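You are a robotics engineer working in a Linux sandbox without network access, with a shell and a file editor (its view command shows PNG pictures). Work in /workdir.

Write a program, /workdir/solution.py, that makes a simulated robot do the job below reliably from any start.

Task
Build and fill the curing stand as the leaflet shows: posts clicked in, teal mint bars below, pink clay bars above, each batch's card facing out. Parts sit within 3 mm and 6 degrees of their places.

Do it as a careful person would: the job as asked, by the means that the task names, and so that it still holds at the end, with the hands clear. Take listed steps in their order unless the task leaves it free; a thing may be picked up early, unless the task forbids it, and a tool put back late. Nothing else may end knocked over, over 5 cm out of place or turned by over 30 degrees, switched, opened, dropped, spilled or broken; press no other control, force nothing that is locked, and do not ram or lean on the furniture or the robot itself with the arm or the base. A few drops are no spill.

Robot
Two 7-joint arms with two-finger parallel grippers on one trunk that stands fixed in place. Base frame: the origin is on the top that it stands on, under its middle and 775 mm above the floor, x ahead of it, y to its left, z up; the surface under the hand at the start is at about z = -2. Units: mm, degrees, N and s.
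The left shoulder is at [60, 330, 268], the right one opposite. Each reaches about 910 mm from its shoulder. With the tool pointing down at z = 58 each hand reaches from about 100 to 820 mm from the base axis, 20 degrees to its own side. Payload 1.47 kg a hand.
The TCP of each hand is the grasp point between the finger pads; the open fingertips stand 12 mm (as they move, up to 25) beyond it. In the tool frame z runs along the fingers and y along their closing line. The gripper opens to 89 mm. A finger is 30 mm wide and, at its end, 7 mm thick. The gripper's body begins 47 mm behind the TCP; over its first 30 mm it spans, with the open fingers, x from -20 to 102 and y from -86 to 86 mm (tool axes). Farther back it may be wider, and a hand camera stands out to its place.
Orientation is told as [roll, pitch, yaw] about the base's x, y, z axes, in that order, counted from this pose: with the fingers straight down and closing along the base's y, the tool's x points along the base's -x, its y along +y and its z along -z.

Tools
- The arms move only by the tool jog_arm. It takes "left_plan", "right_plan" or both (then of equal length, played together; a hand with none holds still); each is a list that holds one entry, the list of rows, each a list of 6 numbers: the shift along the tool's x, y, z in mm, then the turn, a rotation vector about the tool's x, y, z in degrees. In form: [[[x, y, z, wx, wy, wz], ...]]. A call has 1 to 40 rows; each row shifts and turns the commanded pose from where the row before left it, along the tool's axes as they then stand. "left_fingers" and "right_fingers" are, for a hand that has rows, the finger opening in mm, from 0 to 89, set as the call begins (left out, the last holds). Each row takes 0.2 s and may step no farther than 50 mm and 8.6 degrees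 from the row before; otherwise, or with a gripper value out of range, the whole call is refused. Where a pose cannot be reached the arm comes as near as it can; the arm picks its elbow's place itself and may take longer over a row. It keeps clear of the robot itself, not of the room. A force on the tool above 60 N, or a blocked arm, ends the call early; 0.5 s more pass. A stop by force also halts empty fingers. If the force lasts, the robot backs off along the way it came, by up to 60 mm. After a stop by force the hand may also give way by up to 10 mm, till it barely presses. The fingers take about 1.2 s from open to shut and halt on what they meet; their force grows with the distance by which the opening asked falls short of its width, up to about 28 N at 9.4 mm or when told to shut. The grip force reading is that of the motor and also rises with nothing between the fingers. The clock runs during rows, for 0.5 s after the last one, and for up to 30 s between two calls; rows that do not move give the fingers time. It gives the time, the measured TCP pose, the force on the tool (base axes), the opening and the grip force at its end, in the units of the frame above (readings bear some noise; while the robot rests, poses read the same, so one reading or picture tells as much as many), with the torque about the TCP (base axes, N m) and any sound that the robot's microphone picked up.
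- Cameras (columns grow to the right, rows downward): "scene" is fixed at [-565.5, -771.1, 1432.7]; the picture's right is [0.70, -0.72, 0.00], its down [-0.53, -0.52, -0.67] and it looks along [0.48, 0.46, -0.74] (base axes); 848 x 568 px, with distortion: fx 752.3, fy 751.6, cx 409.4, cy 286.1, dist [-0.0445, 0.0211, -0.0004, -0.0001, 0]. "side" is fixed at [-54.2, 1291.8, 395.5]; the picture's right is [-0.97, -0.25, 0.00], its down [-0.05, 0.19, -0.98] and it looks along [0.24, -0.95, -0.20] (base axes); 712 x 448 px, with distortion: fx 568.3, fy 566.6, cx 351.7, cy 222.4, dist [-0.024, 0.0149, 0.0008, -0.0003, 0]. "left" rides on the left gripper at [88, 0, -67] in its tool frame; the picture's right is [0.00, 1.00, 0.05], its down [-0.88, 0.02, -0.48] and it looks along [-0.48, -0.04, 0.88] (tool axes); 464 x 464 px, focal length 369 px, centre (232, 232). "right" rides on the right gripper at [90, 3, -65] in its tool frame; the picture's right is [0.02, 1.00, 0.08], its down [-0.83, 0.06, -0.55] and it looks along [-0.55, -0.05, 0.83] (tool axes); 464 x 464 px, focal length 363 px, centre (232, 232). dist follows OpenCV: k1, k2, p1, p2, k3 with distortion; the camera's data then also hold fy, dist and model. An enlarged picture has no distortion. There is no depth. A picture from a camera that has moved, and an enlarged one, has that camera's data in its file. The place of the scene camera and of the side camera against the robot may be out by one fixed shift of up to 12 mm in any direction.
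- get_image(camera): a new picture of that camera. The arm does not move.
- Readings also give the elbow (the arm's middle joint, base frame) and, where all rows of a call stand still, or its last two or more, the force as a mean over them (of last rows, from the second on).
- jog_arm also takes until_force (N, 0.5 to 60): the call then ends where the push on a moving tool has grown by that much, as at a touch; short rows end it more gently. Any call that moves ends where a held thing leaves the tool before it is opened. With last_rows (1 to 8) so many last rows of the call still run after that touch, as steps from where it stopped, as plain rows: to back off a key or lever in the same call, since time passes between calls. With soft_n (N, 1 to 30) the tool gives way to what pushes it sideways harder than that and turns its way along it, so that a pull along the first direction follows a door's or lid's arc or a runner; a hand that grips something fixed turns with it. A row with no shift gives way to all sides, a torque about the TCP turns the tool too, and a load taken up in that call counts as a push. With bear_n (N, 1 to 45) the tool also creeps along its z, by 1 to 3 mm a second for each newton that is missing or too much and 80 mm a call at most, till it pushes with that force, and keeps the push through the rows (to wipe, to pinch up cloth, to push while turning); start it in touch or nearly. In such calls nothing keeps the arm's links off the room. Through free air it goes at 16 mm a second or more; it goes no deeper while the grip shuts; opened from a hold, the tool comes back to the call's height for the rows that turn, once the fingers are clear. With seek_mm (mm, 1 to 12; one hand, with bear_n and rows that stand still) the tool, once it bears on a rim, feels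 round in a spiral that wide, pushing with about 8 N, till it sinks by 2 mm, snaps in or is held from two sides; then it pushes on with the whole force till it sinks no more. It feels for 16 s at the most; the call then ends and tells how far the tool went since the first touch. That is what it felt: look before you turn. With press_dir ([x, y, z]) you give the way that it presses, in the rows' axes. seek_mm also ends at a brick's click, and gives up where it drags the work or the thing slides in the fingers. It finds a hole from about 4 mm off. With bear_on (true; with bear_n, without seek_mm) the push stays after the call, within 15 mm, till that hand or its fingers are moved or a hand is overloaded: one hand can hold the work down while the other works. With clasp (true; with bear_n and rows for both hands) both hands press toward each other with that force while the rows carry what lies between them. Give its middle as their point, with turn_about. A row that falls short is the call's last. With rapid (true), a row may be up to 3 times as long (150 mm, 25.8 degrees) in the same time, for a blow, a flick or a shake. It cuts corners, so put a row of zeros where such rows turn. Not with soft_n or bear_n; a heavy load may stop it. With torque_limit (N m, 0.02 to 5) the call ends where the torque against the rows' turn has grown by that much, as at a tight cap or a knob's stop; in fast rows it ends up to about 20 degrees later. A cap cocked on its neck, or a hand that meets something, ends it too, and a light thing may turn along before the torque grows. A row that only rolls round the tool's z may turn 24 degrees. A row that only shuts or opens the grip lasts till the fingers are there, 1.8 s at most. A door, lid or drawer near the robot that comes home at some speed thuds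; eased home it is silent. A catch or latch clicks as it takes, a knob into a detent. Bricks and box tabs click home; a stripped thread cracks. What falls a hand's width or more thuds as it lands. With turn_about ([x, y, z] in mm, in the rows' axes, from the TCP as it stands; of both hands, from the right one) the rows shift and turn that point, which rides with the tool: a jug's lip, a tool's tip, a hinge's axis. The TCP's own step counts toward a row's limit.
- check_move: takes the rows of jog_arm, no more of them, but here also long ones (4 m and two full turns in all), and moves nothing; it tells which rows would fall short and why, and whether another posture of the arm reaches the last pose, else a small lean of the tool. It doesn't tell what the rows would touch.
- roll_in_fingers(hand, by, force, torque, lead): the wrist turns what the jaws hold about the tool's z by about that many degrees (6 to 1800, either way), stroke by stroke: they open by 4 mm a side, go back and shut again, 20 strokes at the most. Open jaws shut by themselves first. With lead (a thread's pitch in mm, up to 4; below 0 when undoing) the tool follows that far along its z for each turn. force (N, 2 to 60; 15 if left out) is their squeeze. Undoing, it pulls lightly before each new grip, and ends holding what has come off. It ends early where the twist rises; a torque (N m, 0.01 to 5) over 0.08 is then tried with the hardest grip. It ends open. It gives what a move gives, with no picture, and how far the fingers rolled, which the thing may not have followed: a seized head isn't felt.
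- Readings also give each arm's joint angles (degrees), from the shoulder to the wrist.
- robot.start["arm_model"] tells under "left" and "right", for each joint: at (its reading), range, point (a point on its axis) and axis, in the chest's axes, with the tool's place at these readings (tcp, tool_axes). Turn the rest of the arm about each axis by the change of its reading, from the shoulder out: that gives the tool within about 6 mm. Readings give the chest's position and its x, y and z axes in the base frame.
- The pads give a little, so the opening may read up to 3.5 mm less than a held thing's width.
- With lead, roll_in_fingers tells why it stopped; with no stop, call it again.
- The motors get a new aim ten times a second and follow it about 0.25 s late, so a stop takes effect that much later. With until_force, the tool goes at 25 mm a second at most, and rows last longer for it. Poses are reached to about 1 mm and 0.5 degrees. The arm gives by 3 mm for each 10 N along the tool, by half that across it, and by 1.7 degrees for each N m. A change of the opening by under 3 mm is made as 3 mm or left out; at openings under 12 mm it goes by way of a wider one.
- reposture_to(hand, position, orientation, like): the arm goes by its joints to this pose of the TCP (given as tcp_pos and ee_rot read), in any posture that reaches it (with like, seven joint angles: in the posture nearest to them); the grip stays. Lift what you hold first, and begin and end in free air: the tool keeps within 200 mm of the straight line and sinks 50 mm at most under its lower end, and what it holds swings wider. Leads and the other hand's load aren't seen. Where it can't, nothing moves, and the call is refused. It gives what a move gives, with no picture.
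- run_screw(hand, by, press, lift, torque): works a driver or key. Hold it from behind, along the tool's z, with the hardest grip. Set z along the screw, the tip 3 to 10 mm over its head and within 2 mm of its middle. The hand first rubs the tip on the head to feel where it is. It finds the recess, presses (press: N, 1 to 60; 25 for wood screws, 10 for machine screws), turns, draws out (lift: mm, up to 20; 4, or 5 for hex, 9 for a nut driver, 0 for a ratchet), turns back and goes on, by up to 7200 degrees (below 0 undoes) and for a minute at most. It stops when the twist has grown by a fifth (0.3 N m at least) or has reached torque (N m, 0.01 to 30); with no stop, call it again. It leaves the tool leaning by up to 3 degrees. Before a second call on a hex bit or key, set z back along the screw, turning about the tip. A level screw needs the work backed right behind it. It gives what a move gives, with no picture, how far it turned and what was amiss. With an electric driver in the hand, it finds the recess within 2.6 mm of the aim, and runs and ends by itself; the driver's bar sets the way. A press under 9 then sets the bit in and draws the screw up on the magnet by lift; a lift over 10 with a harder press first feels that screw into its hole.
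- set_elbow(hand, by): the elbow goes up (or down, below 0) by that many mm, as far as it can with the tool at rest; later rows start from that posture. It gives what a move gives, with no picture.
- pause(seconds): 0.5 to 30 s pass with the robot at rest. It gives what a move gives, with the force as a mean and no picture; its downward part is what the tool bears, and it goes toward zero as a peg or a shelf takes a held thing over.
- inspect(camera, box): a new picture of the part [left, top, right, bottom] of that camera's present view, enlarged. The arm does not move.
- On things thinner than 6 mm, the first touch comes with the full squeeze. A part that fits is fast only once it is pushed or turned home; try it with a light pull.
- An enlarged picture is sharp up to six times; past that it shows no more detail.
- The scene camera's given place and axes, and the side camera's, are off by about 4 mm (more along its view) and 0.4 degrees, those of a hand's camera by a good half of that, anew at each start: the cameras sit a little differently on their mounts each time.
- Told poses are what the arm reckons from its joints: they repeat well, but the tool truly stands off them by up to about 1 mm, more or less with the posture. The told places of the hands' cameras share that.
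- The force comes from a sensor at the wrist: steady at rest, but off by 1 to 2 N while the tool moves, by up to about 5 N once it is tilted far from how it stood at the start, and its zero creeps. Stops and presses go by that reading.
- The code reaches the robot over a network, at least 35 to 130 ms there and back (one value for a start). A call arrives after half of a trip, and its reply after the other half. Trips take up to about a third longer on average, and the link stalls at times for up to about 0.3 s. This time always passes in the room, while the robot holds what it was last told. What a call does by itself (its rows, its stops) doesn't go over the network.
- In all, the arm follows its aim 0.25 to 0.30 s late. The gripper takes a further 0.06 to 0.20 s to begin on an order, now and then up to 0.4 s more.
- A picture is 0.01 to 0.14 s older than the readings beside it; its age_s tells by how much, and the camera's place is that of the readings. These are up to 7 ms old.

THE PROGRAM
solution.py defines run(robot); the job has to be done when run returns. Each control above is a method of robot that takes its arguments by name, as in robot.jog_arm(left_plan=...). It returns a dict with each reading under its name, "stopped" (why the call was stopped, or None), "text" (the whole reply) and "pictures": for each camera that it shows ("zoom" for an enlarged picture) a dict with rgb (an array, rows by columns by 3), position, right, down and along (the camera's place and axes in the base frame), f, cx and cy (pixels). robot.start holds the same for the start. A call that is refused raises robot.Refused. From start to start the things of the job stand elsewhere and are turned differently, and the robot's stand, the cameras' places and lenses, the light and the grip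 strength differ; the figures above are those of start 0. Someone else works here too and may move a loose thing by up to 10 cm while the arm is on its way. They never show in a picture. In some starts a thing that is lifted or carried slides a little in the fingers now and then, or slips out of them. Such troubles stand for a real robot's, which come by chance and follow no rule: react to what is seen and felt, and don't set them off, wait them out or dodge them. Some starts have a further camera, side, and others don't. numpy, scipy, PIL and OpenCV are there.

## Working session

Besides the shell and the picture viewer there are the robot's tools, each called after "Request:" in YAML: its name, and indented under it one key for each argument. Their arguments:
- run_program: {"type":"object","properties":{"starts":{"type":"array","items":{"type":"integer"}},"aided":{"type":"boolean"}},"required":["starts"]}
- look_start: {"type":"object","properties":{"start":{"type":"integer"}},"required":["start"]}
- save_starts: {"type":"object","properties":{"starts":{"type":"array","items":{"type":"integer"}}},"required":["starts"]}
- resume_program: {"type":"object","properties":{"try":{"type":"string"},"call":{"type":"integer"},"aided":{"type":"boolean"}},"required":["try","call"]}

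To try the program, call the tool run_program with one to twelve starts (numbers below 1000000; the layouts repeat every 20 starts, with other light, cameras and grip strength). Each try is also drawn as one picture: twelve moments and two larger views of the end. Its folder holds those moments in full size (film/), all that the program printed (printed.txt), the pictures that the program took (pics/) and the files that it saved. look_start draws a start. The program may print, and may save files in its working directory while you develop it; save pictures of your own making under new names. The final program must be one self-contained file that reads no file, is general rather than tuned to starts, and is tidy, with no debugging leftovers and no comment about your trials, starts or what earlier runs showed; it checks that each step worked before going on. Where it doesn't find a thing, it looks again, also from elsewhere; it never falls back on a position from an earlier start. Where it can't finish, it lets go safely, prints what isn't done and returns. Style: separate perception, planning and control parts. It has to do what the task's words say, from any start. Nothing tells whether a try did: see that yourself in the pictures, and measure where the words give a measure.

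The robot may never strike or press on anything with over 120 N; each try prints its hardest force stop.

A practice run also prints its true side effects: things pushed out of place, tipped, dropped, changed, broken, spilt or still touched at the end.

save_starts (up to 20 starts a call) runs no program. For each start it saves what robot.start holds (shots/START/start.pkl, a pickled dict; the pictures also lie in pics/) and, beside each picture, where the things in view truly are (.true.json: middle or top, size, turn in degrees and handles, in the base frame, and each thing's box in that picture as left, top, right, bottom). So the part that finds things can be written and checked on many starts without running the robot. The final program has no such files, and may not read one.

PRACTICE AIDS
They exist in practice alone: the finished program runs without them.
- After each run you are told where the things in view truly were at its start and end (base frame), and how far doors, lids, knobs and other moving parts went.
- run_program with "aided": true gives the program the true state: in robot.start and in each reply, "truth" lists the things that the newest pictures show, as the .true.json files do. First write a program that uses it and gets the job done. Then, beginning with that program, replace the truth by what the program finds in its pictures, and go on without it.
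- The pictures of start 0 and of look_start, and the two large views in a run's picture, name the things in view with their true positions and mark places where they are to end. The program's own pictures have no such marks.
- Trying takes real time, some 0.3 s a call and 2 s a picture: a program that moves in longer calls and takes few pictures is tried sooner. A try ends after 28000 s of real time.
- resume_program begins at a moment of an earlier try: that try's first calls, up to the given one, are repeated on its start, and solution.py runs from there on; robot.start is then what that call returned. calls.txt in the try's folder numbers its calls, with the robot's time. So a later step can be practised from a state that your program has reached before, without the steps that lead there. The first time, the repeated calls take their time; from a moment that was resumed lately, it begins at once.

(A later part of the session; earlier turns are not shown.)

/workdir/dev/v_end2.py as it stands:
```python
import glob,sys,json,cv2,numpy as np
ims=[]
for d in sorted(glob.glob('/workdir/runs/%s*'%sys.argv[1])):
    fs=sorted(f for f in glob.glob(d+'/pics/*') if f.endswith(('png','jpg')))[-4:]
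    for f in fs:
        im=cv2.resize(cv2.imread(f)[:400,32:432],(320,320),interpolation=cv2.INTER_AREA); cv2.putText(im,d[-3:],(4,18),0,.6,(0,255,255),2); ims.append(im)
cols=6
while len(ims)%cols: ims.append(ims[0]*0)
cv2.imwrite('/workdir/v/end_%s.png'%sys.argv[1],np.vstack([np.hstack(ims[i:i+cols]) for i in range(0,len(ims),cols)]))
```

View /workdir/v/end_055.png

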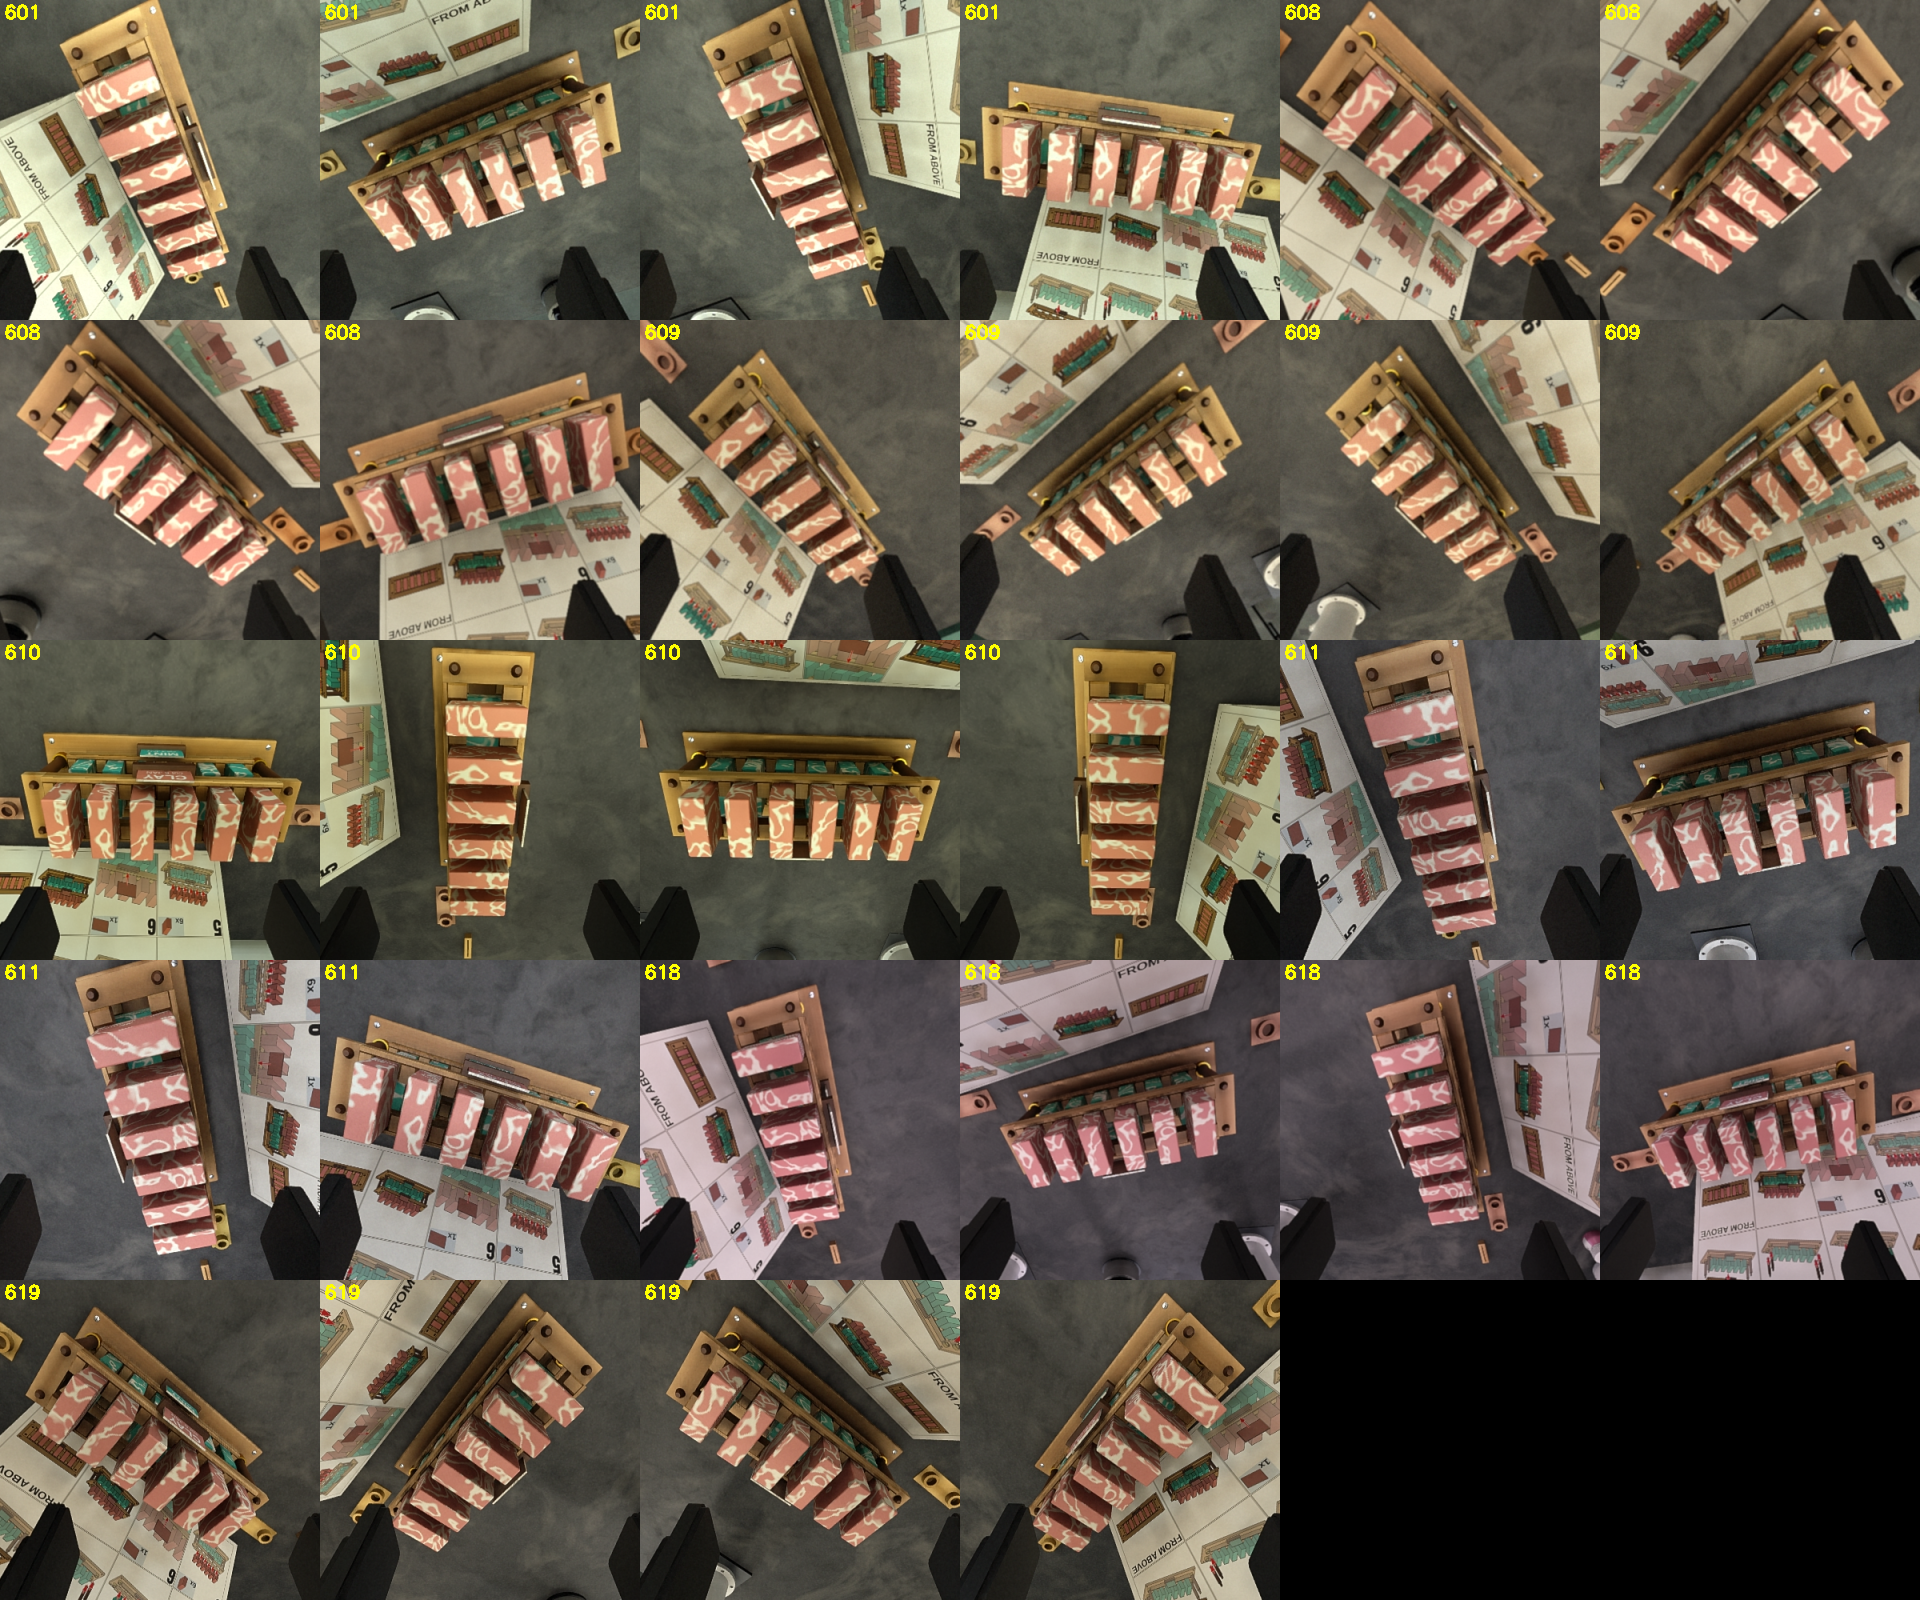

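Request:
run_program:
  starts: [612,613,614,615,616,617]

```text
start 612: the program ran to its end; ended at 944 s after 591 calls; force stops 0; side effects: none; picture: runs/056_start612/film.png
truly, at the start (base frame, mm): upper shelf middle [278.0, -58.0, 4.0], turned -95.0 degrees; mint soap bar middle [605.0, -393.0, 21.0], turned -13.0 degrees; mint soap bar middle [619.0, 281.0, 21.0], turned -110.0 degrees; mint soap bar middle [155.0, -56.0, 21.0], turned 77.0 degrees; mint soap bar middle [407.0, 414.0, 21.0], turned -179.0 degrees; mint soap bar middle [286.0, 285.0, 21.0], turned 73.0 degrees; mint soap bar middle [387.0, 294.0, 21.0], turned -94.0 degrees; mint card middle [489.0, 311.0, 18.0], turned -97.0 degrees; clay soap bar middle [649.0, -281.0, 21.0], turned -109.0 degrees; clay soap bar middle [425.0, 181.0, 21.0], turned 121.0 degrees; clay soap bar middle [346.0, -142.0, 21.0], turned -7.0 degrees; clay soap bar middle [365.0, 203.0, 21.0], turned 166.0 degrees; clay soap bar middle [242.0, -397.0, 21.0], turned 46.0 degrees; clay soap bar middle [421.0, -532.0, 21.0], turned 43.0 degrees; clay card middle [401.0, -456.0, 18.0], turned -97.0 degrees; shelf post middle [514.0, 158.0, 57.0], turned -97.0 degrees
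truly, at the end (base frame, mm): upper shelf middle [429.0, -71.0, 118.0], turned -96.0 degrees; mint soap bar middle [423.0, -174.0, 47.0], turned -97.0 degrees; mint soap bar middle [438.0, -52.0, 47.0], turned -97.0 degrees; mint soap bar middle [434.0, -93.0, 47.0], turned -96.0 degrees; mint soap bar middle [447.0, 30.0, 47.0], turned -96.0 degrees; mint soap bar middle [429.0, -133.0, 47.0], turned -96.0 degrees; mint soap bar middle [443.0, -11.0, 47.0], turned 84.0 degrees; mint card middle [389.0, -67.0, 32.0], turned -97.0 degrees; clay soap bar middle [438.0, -52.0, 147.0], turned 84.0 degrees; clay soap bar middle [447.0, 30.0, 147.0], turned 84.0 degrees; clay soap bar middle [429.0, -133.0, 147.0], turned 83.0 degrees; clay soap bar middle [443.0, -10.0, 147.0], turned 84.0 degrees; clay soap bar middle [425.0, -174.0, 147.0], turned -96.0 degrees; clay soap bar middle [434.0, -93.0, 147.0], turned 84.0 degrees; clay card middle [388.0, -67.0, 132.0], turned -96.0 degrees; shelf post middle [479.0, 64.0, 67.0], turned 40.0 degrees
The stand is built and filled.

start 613: the program ran to its end; ended at 950 s after 567 calls; force stops 0; side effects: none; picture: runs/056_start613/film.png
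truly, at the start (base frame, mm): upper shelf middle [377.0, -203.0, 7.0], turned -40.0 degrees; mint soap bar middle [72.0, -146.0, 26.0], turned -133.0 degrees; mint soap bar middle [541.0, -357.0, 26.0], turned 174.0 degrees; mint soap bar middle [104.0, 73.0, 26.0], turned 91.0 degrees; mint soap bar middle [221.0, -24.0, 26.0], turned -103.0 degrees; mint soap bar middle [349.0, -489.0, 26.0], turned 167.0 degrees; mint soap bar middle [163.0, 110.0, 26.0], turned -110.0 degrees; mint card middle [201.0, 272.0, 23.0], turned -47.0 degrees; clay soap bar middle [313.0, -387.0, 26.0], turned -48.0 degrees; clay soap bar middle [45.0, 154.0, 26.0], turned -175.0 degrees; clay soap bar middle [651.0, -274.0, 26.0], turned 74.0 degrees; clay soap bar middle [672.0, -408.0, 26.0], turned 72.0 degrees; clay soap bar middle [737.0, -128.0, 26.0], turned -155.0 degrees; clay soap bar middle [327.0, 412.0, 26.0], turned 1.0 degrees; clay card middle [729.0, -290.0, 23.0], turned -47.0 degrees; shelf post middle [340.0, 197.0, 66.0], turned -47.0 degrees
truly, at the end (base frame, mm): upper shelf middle [452.0, -22.0, 134.0], turned -47.0 degrees; mint soap bar middle [501.0, -63.0, 55.0], turned 133.0 degrees; mint soap bar middle [472.0, -33.0, 55.0], turned -47.0 degrees; mint soap bar middle [530.0, -94.0, 55.0], turned 133.0 degrees; mint soap bar middle [384.0, 62.0, 55.0], turned -47.0 degrees; mint soap bar middle [413.0, 30.0, 55.0], turned -47.0 degrees; mint soap bar middle [442.0, -1.0, 55.0], turned 134.0 degrees; mint card middle [422.0, -49.0, 39.0], turned -47.0 degrees; clay soap bar middle [414.0, 30.0, 167.0], turned -47.0 degrees; clay soap bar middle [472.0, -31.0, 167.0], turned 133.0 degrees; clay soap bar middle [501.0, -63.0, 167.0], turned 133.0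 degrees; clay soap bar middle [443.0, 0.0, 167.0], turned -47.0 degrees; clay soap bar middle [530.0, -95.0, 167.0], turned -47.0 degrees; clay soap bar middle [385.0, 62.0, 167.0], turned -47.0 degrees; clay card middle [422.0, -48.0, 151.0], turned -47.0 degrees; shelf post middle [379.0, 109.0, 78.0], turned -53.0 degrees
The stand is built and filled.

start 614: the program ran to its end; ended at 929 s after 561 calls; force stops 0; side effects: none; picture: runs/056_start614/film.png
truly, at the start (base frame, mm): upper shelf middle [219.0, 188.0, 8.0], turned -92.0 degrees; mint soap bar middle [284.0, 456.0, 25.0], turned -21.0 degrees; mint soap bar middle [70.0, -86.0, 25.0], turned -47.0 degrees; mint soap bar middle [99.0, 455.0, 25.0], turned -48.0 degrees; mint soap bar middle [332.0, 413.0, 25.0], turned -58.0 degrees; mint soap bar middle [314.0, 200.0, 25.0], turned 157.0 degrees; mint soap bar middle [394.0, 585.0, 25.0], turned 53.0 degrees; mint card middle [426.0, 511.0, 22.0], turned -91.0 degrees; clay soap bar middle [300.0, -144.0, 25.0], turned -109.0 degrees; clay soap bar middle [339.0, -54.0, 25.0], turned 44.0 degrees; clay soap bar middle [193.0, -107.0, 25.0], turned 98.0 degrees; clay soap bar middle [252.0, 468.0, 25.0], turned -14.0 degrees; clay soap bar middle [538.0, -151.0, 25.0], turned 3.0 degrees; clay soap bar middle [320.0, -292.0, 25.0], turned 34.0 degrees; clay card middle [408.0, -228.0, 22.0], turned -91.0 degrees; shelf post middle [464.0, 364.0, 60.0], turned -91.0 degrees
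truly, at the end (base frame, mm): upper shelf middle [401.0, 141.0, 121.0], turned -91.0 degrees; mint soap bar middle [405.0, 32.0, 50.0], turned 89.0 degrees; mint soap bar middle [409.0, 207.0, 50.0], turned -91.0 degrees; mint soap bar middle [408.0, 119.0, 50.0], turned -91.0 degrees; mint soap bar middle [407.0, 76.0, 50.0], turned 88.0 degrees; mint soap bar middle [410.0, 250.0, 50.0], turned -91.0 degrees; mint soap bar middle [408.0, 163.0, 50.0], turned -91.0 degrees; mint card middle [358.0, 143.0, 36.0], turned -91.0 degrees; clay soap bar middle [406.0, 32.0, 150.0], turned -91.0 degrees; clay soap bar middle [407.0, 75.0, 150.0], turned -91.0 degrees; clay soap bar middle [411.0, 249.0, 150.0], turned -91.0 degrees; clay soap bar middle [410.0, 205.0, 150.0], turned -91.0 degrees; clay soap bar middle [409.0, 118.0, 150.0], turned 89.0 degrees; clay soap bar middle [409.0, 162.0, 150.0], turned 88.0 degrees; clay card middle [360.0, 142.0, 135.0], turned -91.0 degrees; shelf post middle [375.0, -6.0, 70.0], turned -99.0 degrees
The stand is built and filled.

start 615: the program ran to its end; ended at 933 s after 581 calls; force stops 0; side effects: none; picture: runs/056_start615/film.png
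truly, at the start (base frame, mm): upper shelf middle [337.0, -36.0, 7.0], turned 89.0 degrees; mint soap bar middle [352.0, 434.0, 25.0], turned -168.0 degrees; mint soap bar middle [634.0, 313.0, 25.0], turned 4.0 degrees; mint soap bar middle [778.0, 368.0, 25.0], turned -28.0 degrees; mint soap bar middle [422.0, -260.0, 25.0], turned -7.0 degrees; mint soap bar middle [309.0, 286.0, 25.0], turned 101.0 degrees; mint soap bar middle [338.0, -305.0, 25.0], turned -28.0 degrees; mint card middle [533.0, 418.0, 23.0], turned -96.0 degrees; clay soap bar middle [26.0, -200.0, 25.0], turned -112.0 degrees; clay soap bar middle [369.0, 178.0, 25.0], turned 126.0 degrees; clay soap bar middle [584.0, -363.0, 25.0], turned 80.0 degrees; clay soap bar middle [177.0, -298.0, 25.0], turned 92.0 degrees; clay soap bar middle [457.0, 316.0, 25.0], turned 32.0 degrees; clay soap bar middle [252.0, -320.0, 25.0], turned -61.0 degrees; clay card middle [449.0, -413.0, 23.0], turned -96.0 degrees; shelf post middle [567.0, 254.0, 64.0], turned -96.0 degrees
truly, at the end (base frame, mm): upper shelf middle [473.0, 5.0, 129.0], turned -96.0 degrees; mint soap bar middle [491.0, 112.0, 53.0], turned 84.0 degrees; mint soap bar middle [474.0, -61.0, 53.0], turned -96.0 degrees; mint soap bar middle [482.0, 25.0, 53.0], turned -96.0 degrees; mint soap bar middle [469.0, -104.0, 53.0], turned 84.0 degrees; mint soap bar middle [479.0, -19.0, 53.0], turned -95.0 degrees; mint soap bar middle [486.0, 69.0, 53.0], turned -96.0 degrees; mint card middle [430.0, 8.0, 37.0], turned -96.0 degrees; clay soap bar middle [479.0, -17.0, 160.0], turned 84.0 degrees; clay soap bar middle [487.0, 68.0, 160.0], turned 84.0 degrees; clay soap bar middle [469.0, -105.0, 160.0], turned -96.0 degrees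; clay soap bar middle [474.0, -60.0, 160.0], turned -96.0 degrees; clay soap bar middle [492.0, 112.0, 160.0], turned 84.0 degrees; clay soap bar middle [484.0, 26.0, 160.0], turned -96.0 degrees; clay card middle [431.0, 9.0, 144.0], turned -96.0 degrees; shelf post middle [466.0, 154.0, 74.0], turned -82.0 degrees
The stand is built and filled.

start 616: the program ran to its end; ended at 1002 s after 609 calls; force stops 0; side effects: none; picture: runs/056_start616/film.png
truly, at the start (base frame, mm): upper shelf middle [293.0, -249.0, 6.0], turned 123.0 degrees; mint soap bar middle [117.0, -75.0, 23.0], turned 34.0 degrees; mint soap bar middle [586.0, -420.0, 23.0], turned 95.0 degrees; mint soap bar middle [834.0, -255.0, 23.0], turned 144.0 degrees; mint soap bar middle [77.0, 72.0, 23.0], turned -46.0 degrees; mint soap bar middle [147.0, 194.0, 23.0], turned 0.0 degrees; mint soap bar middle [649.0, -530.0, 23.0], turned -175.0 degrees; mint card middle [196.0, 239.0, 21.0], turned -45.0 degrees; clay soap bar middle [465.0, -182.0, 23.0], turned 30.0 degrees; clay soap bar middle [303.0, 391.0, 23.0], turned 128.0 degrees; clay soap bar middle [19.0, 155.0, 23.0], turned -101.0 degrees; clay soap bar middle [593.0, -288.0, 23.0], turned 122.0 degrees; clay soap bar middle [253.0, 133.0, 23.0], turned 101.0 degrees; clay soap bar middle [510.0, -356.0, 23.0], turned -122.0 degrees; clay card middle [786.0, -361.0, 21.0], turned -45.0 degrees; shelf post middle [344.0, 156.0, 61.0], turned -45.0 degrees
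truly, at the end (base frame, mm): upper shelf middle [479.0, -74.0, 124.0], turned -45.0 degrees; mint soap bar middle [436.0, -20.0, 50.0], turned -45.0 degrees; mint soap bar middle [404.0, 12.0, 50.0], turned 135.0 degrees; mint soap bar middle [532.0, -117.0, 50.0], turned 134.0 degrees; mint soap bar middle [565.0, -150.0, 50.0], turned 134.0 degrees; mint soap bar middle [469.0, -53.0, 50.0], turned -45.0 degrees; mint soap bar middle [500.0, -84.0, 50.0], turned -45.0 degrees; mint card middle [446.0, -106.0, 35.0], turned -45.0 degrees; clay soap bar middle [564.0, -149.0, 154.0], turned 135.0 degrees; clay soap bar middle [469.0, -52.0, 154.0], turned -45.0 degrees; clay soap bar middle [501.0, -85.0, 154.0], turned 134.0 degrees; clay soap bar middle [532.0, -116.0, 154.0], turned 135.0 degrees; clay soap bar middle [437.0, -20.0, 154.0], turned -45.0 degrees; clay soap bar middle [404.0, 13.0, 154.0], turned 135.0 degrees; clay card middle [447.0, -105.0, 139.0], turned -46.0 degrees; shelf post middle [397.0, 64.0, 71.0], turned 18.0 degrees
Looking again: the mint bar slipped out of the fingers.
The stand is built and filled.

start 617: the program ran to its end; ended at 958 s after 559 calls; force stops 0; side effects: none; picture: runs/056_start617/film.png
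truly, at the start (base frame, mm): upper shelf middle [218.0, 134.0, 4.0], turned 67.0 degrees; mint soap bar middle [318.0, 336.0, 23.0], turned 120.0 degrees; mint soap bar middle [109.0, -92.0, 23.0], turned -52.0 degrees; mint soap bar middle [307.0, 517.0, 23.0], turned -85.0 degrees; mint soap bar middle [268.0, -171.0, 23.0], turned 9.0 degrees; mint soap bar middle [395.0, 630.0, 23.0], turned 75.0 degrees; mint soap bar middle [351.0, -89.0, 23.0], turned 67.0 degrees; mint card middle [529.0, 514.0, 21.0], turned -95.0 degrees; clay soap bar middle [418.0, 327.0, 23.0], turned 116.0 degrees; clay soap bar middle [404.0, -222.0, 23.0], turned -109.0 degrees; clay soap bar middle [357.0, 440.0, 23.0], turned -14.0 degrees; clay soap bar middle [534.0, 598.0, 23.0], turned -59.0 degrees; clay soap bar middle [177.0, -246.0, 23.0], turned -147.0 degrees; clay soap bar middle [600.0, -264.0, 23.0], turned -75.0 degrees; clay card middle [458.0, -310.0, 21.0], turned -95.0 degrees; shelf post middle [563.0, 352.0, 64.0], turned -95.0 degrees
truly, at the end (base frame, mm): upper shelf middle [476.0, 104.0, 132.0], turned -95.0 degrees; mint soap bar middle [478.0, 38.0, 52.0], turned -95.0 degrees; mint soap bar middle [482.0, 81.0, 52.0], turned 86.0 degrees; mint soap bar middle [493.0, 212.0, 52.0], turned 85.0 degrees; mint soap bar middle [489.0, 167.0, 52.0], turned -95.0 degrees; mint soap bar middle [485.0, 125.0, 52.0], turned -95.0 degrees; mint soap bar middle [474.0, -5.0, 52.0], turned 85.0 degrees; mint card middle [434.0, 107.0, 36.0], turned -95.0 degrees; clay soap bar middle [486.0, 124.0, 164.0], turned -95.0 degrees; clay soap bar middle [474.0, -5.0, 164.0], turned 85.0 degrees; clay soap bar middle [493.0, 211.0, 164.0], turned 85.0 degrees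; clay soap bar middle [489.0, 167.0, 164.0], turned -95.0 degrees; clay soap bar middle [483.0, 81.0, 164.0], turned -95.0 degrees; clay soap bar middle [478.0, 38.0, 164.0], turned -95.0 degrees; clay card middle [434.0, 107.0, 148.0], turned -95.0 degrees; shelf post middle [466.0, 253.0, 75.0], turned 175.0 degrees
The stand is built and filled.
```

```bash
cd /workdir && python3 dev/v_end2.py 056 && md5sum solution.py runs/05[456]_*/solution.py | cut -c1-32 | sort | uniq -c; grep -H "Looking\|Not done\|Stopping" runs/05[456]_*/printed.txt; python3 - <<'E'
import numpy as np
# end truth of the last ten tries: shelf(x,y,turn), mint bars, mint card, clay bars, clay card, post
D={618:((487,-66,-84),[(488,0),(506,-174),(483,45),(498,-87),(493,-43),(502,-130)],(444,-70),[(507,-175),(497,-87),(484,44),(493,-43),(488,1),(502,-131)],(444,-71),(448,81)),
619:((492,-200,-84),[(498,-178),(488,-92),(506,-264),(511,-308),(492,-135),(502,-222)],(449,-205),[(498,-178),(488,-92),(493,-134),(507,-264),(511,-307),(503,-221)],(450,-205),(544,-344)),
601:((438,26,-92),[(443,-42),(447,49),(449,139),(445,2),(448,94),(441,-86)],(393,28),[(444,-41),(448,93),(446,4),(446,48),(451,138),(442,-87)],(394,28),(481,178)),
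609:((508,-129,-85),[(523,-197),(507,-14),(515,-105),(512,-60),(519,-152),(526,-243)],(463,-133),[(518,-152),(522,-198),(526,-243),(515,-104),(507,-14),(510,-60)],(465,-133),(535,31)),
612:((429,-71,-96),[(423,-174),(438,-52),(434,-93),(447,30),(429,-133),(443,-11)],(389,-67),[(438,-52),(447,30),(429,-133),(443,-10),(425,-174),(434,-93)],(388,-67),(479,64)),
613:((452,-22,-47),[(501,-63),(472,-33),(530,-94),(384,62),(413,30),(442,-1)],(422,-49),[(414,30),(472,-31),(501,-63),(443,0),(530,-95),(385,62)],(422,-48),(379,109)),
614:((401,141,-91),[(405,32),(409,207),(408,119),(407,76),(410,250),(408,163)],(358,143),[(406,32),(407,75),(411,249),(410,205),(409,118),(409,162)],(360,142),(375,-6)),
615:((473,5,-96),[(491,112),(474,-61),(482,25),(469,-104),(479,-19),(486,69)],(430,8),[(479,-17),(487,68),(469,-105),(474,-60),(492,112),(484,26)],(431,9),(466,154)),
616:((479,-74,-45),[(436,-20),(404,12),(532,-117),(565,-150),(469,-53),(500,-84)],(446,-106),[(564,-149),(469,-52),(501,-85),(532,-116),(437,-20),(404,13)],(447,-105),(397,64)),
617:((476,104,-95),[(478,38),(482,81),(493,212),(489,167),(485,125),(474,-5)],(434,107),[(486,124),(474,-5),(493,211),(489,167),(483,81),(478,38)],(434,107),(466,253))}
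for s,(sh,mb,mc,cb,cc,po) in D.items():
    c=lambda p:complex(*p[:2]); u=np.exp(1j*np.radians(sh[2])); o=np.mean([c(p) for p in mb]); loc=lambda p:(c(p)-o)/u
    P=[c(sh)]+[c(p) for b in (mb,cb) for p in sorted(b,key=lambda p:loc(p).real)]+[c(mc),c(cc),c(po)]
    M=np.array([-8j]+2*list(range(-110,111,44))+[-50j,-50j,150*np.sign(loc(po).real)+30j*np.sign(loc(po).imag)])
    A=np.c_[M,np.ones(len(M))]; r=abs(A@np.linalg.lstsq(A,P,rcond=None)[0]-P); print(s,'largest offset from the fitted stand pattern %.1f mm'%r.max())
E
```

```text
     21 b0542478c5bd29fae0b43e6401c489f6
runs/054_start602/printed.txt:Looking again: the upper shelf slipped out of the fingers.
runs/054_start603/printed.txt:Looking again: the mint bar slipped out of the fingers.
runs/054_start603/printed.txt:Looking again: the post slipped out of the fingers.
runs/054_start603/printed.txt:Looking again: the clay bar slipped out of the fingers.
runs/054_start605/printed.txt:Looking again: the clay bar slipped out of the fingers.
runs/054_start607/printed.txt:Looking again: the post is not where it was.
runs/055_start601/printed.txt:Looking again: the clay card slipped out of the fingers.
runs/055_start610/printed.txt:Looking again: the post is not where it was.
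runs/056_start616/printed.txt:Looking again: the mint bar slipped out of the fingers.
618 largest offset from the fitted stand pattern 1.2 mm
619 largest offset from the fitted stand pattern 1.5 mm
601 largest offset from the fitted stand pattern 1.5 mm
609 largest offset from the fitted stand pattern 1.6 mm
612 largest offset from the fitted stand pattern 1.3 mm
613 largest offset from the fitted stand pattern 1.4 mm
614 largest offset from the fitted stand pattern 1.6 mm
615 largest offset from the fitted stand pattern 1.5 mm
616 largest offset from the fitted stand pattern 1.8 mm
617 largest offset from the fitted stand pattern 1.3 mm
```

View /workdir/v/end_056.png

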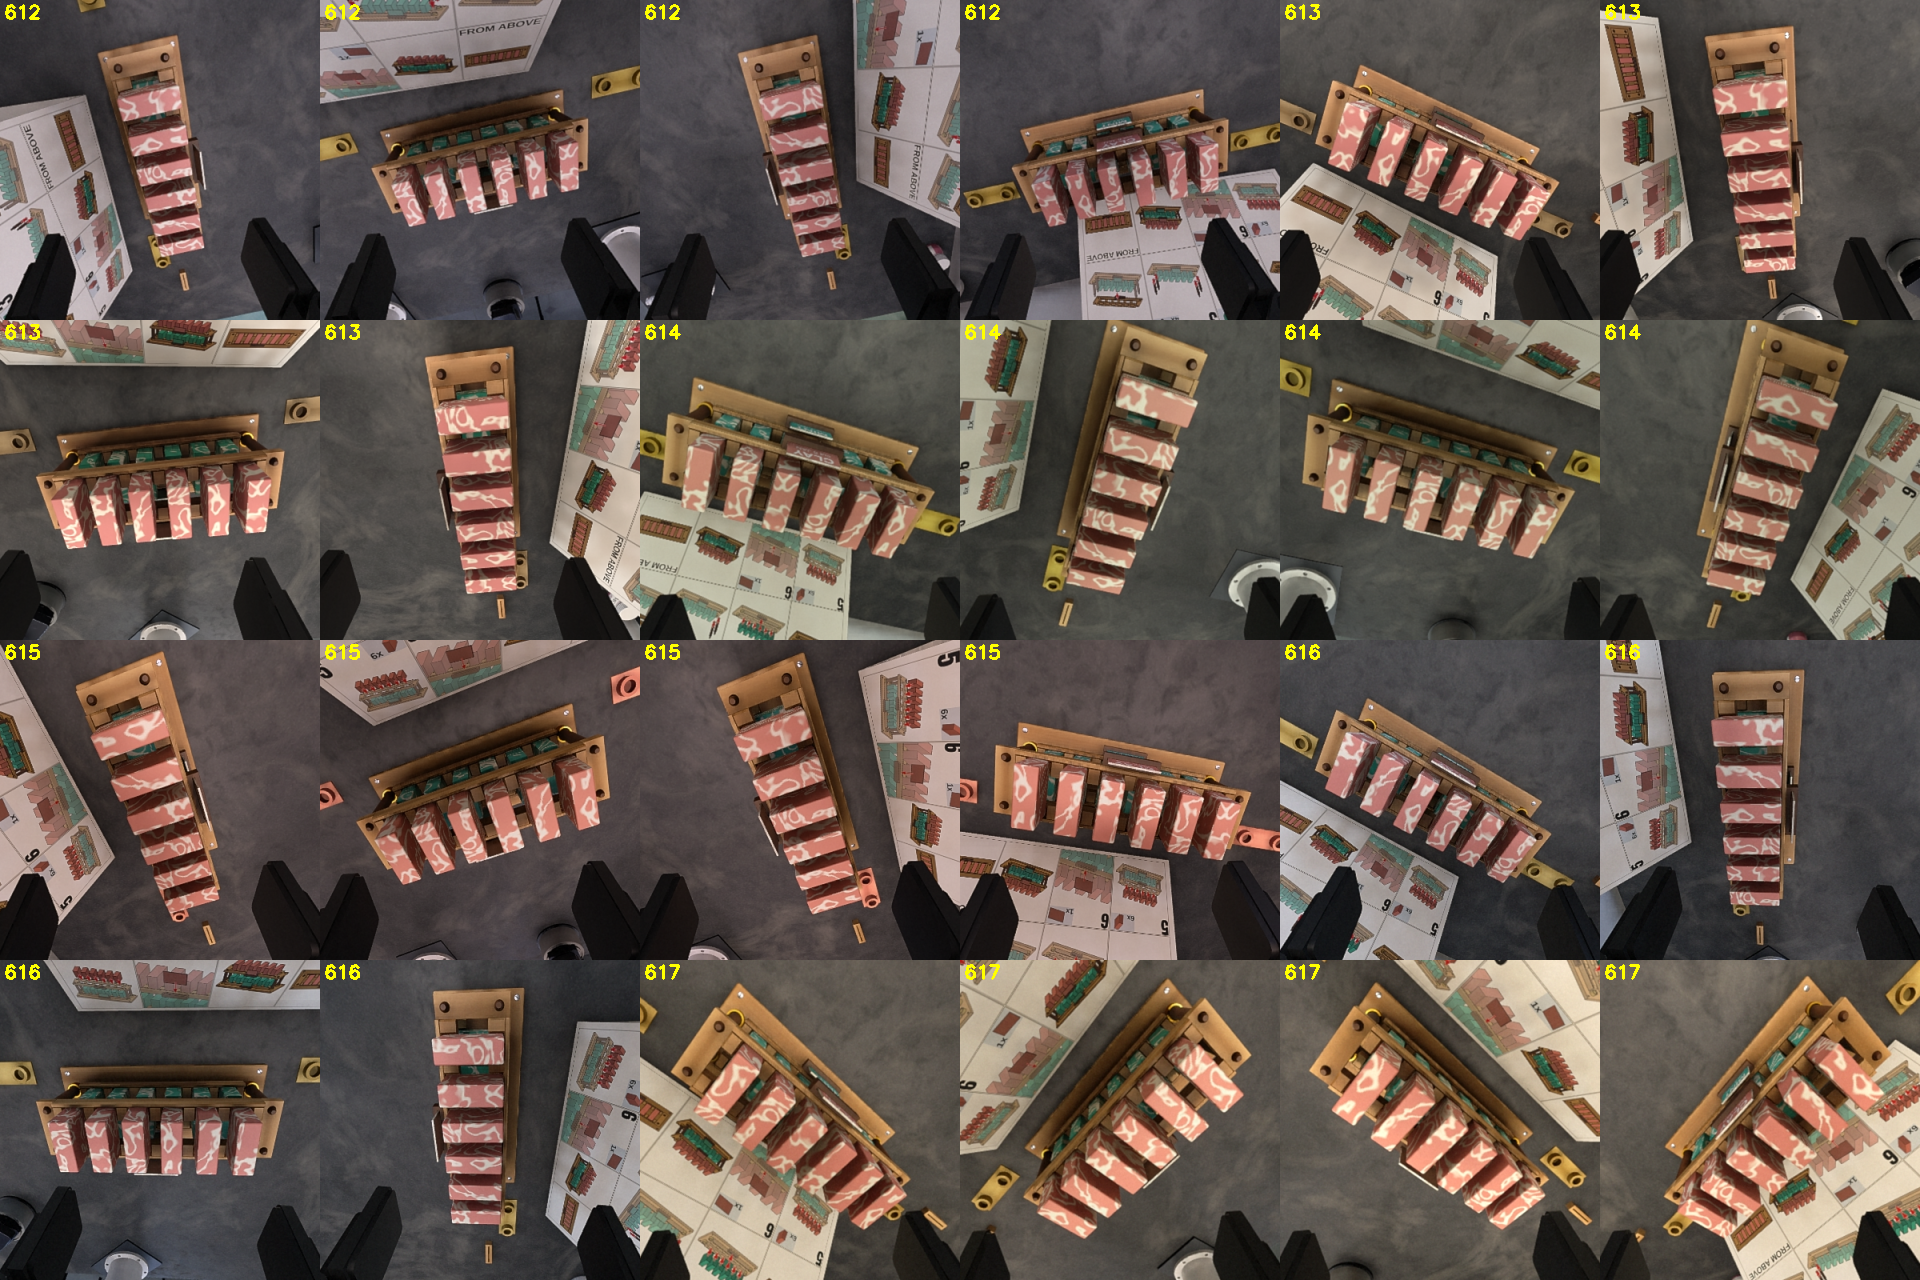

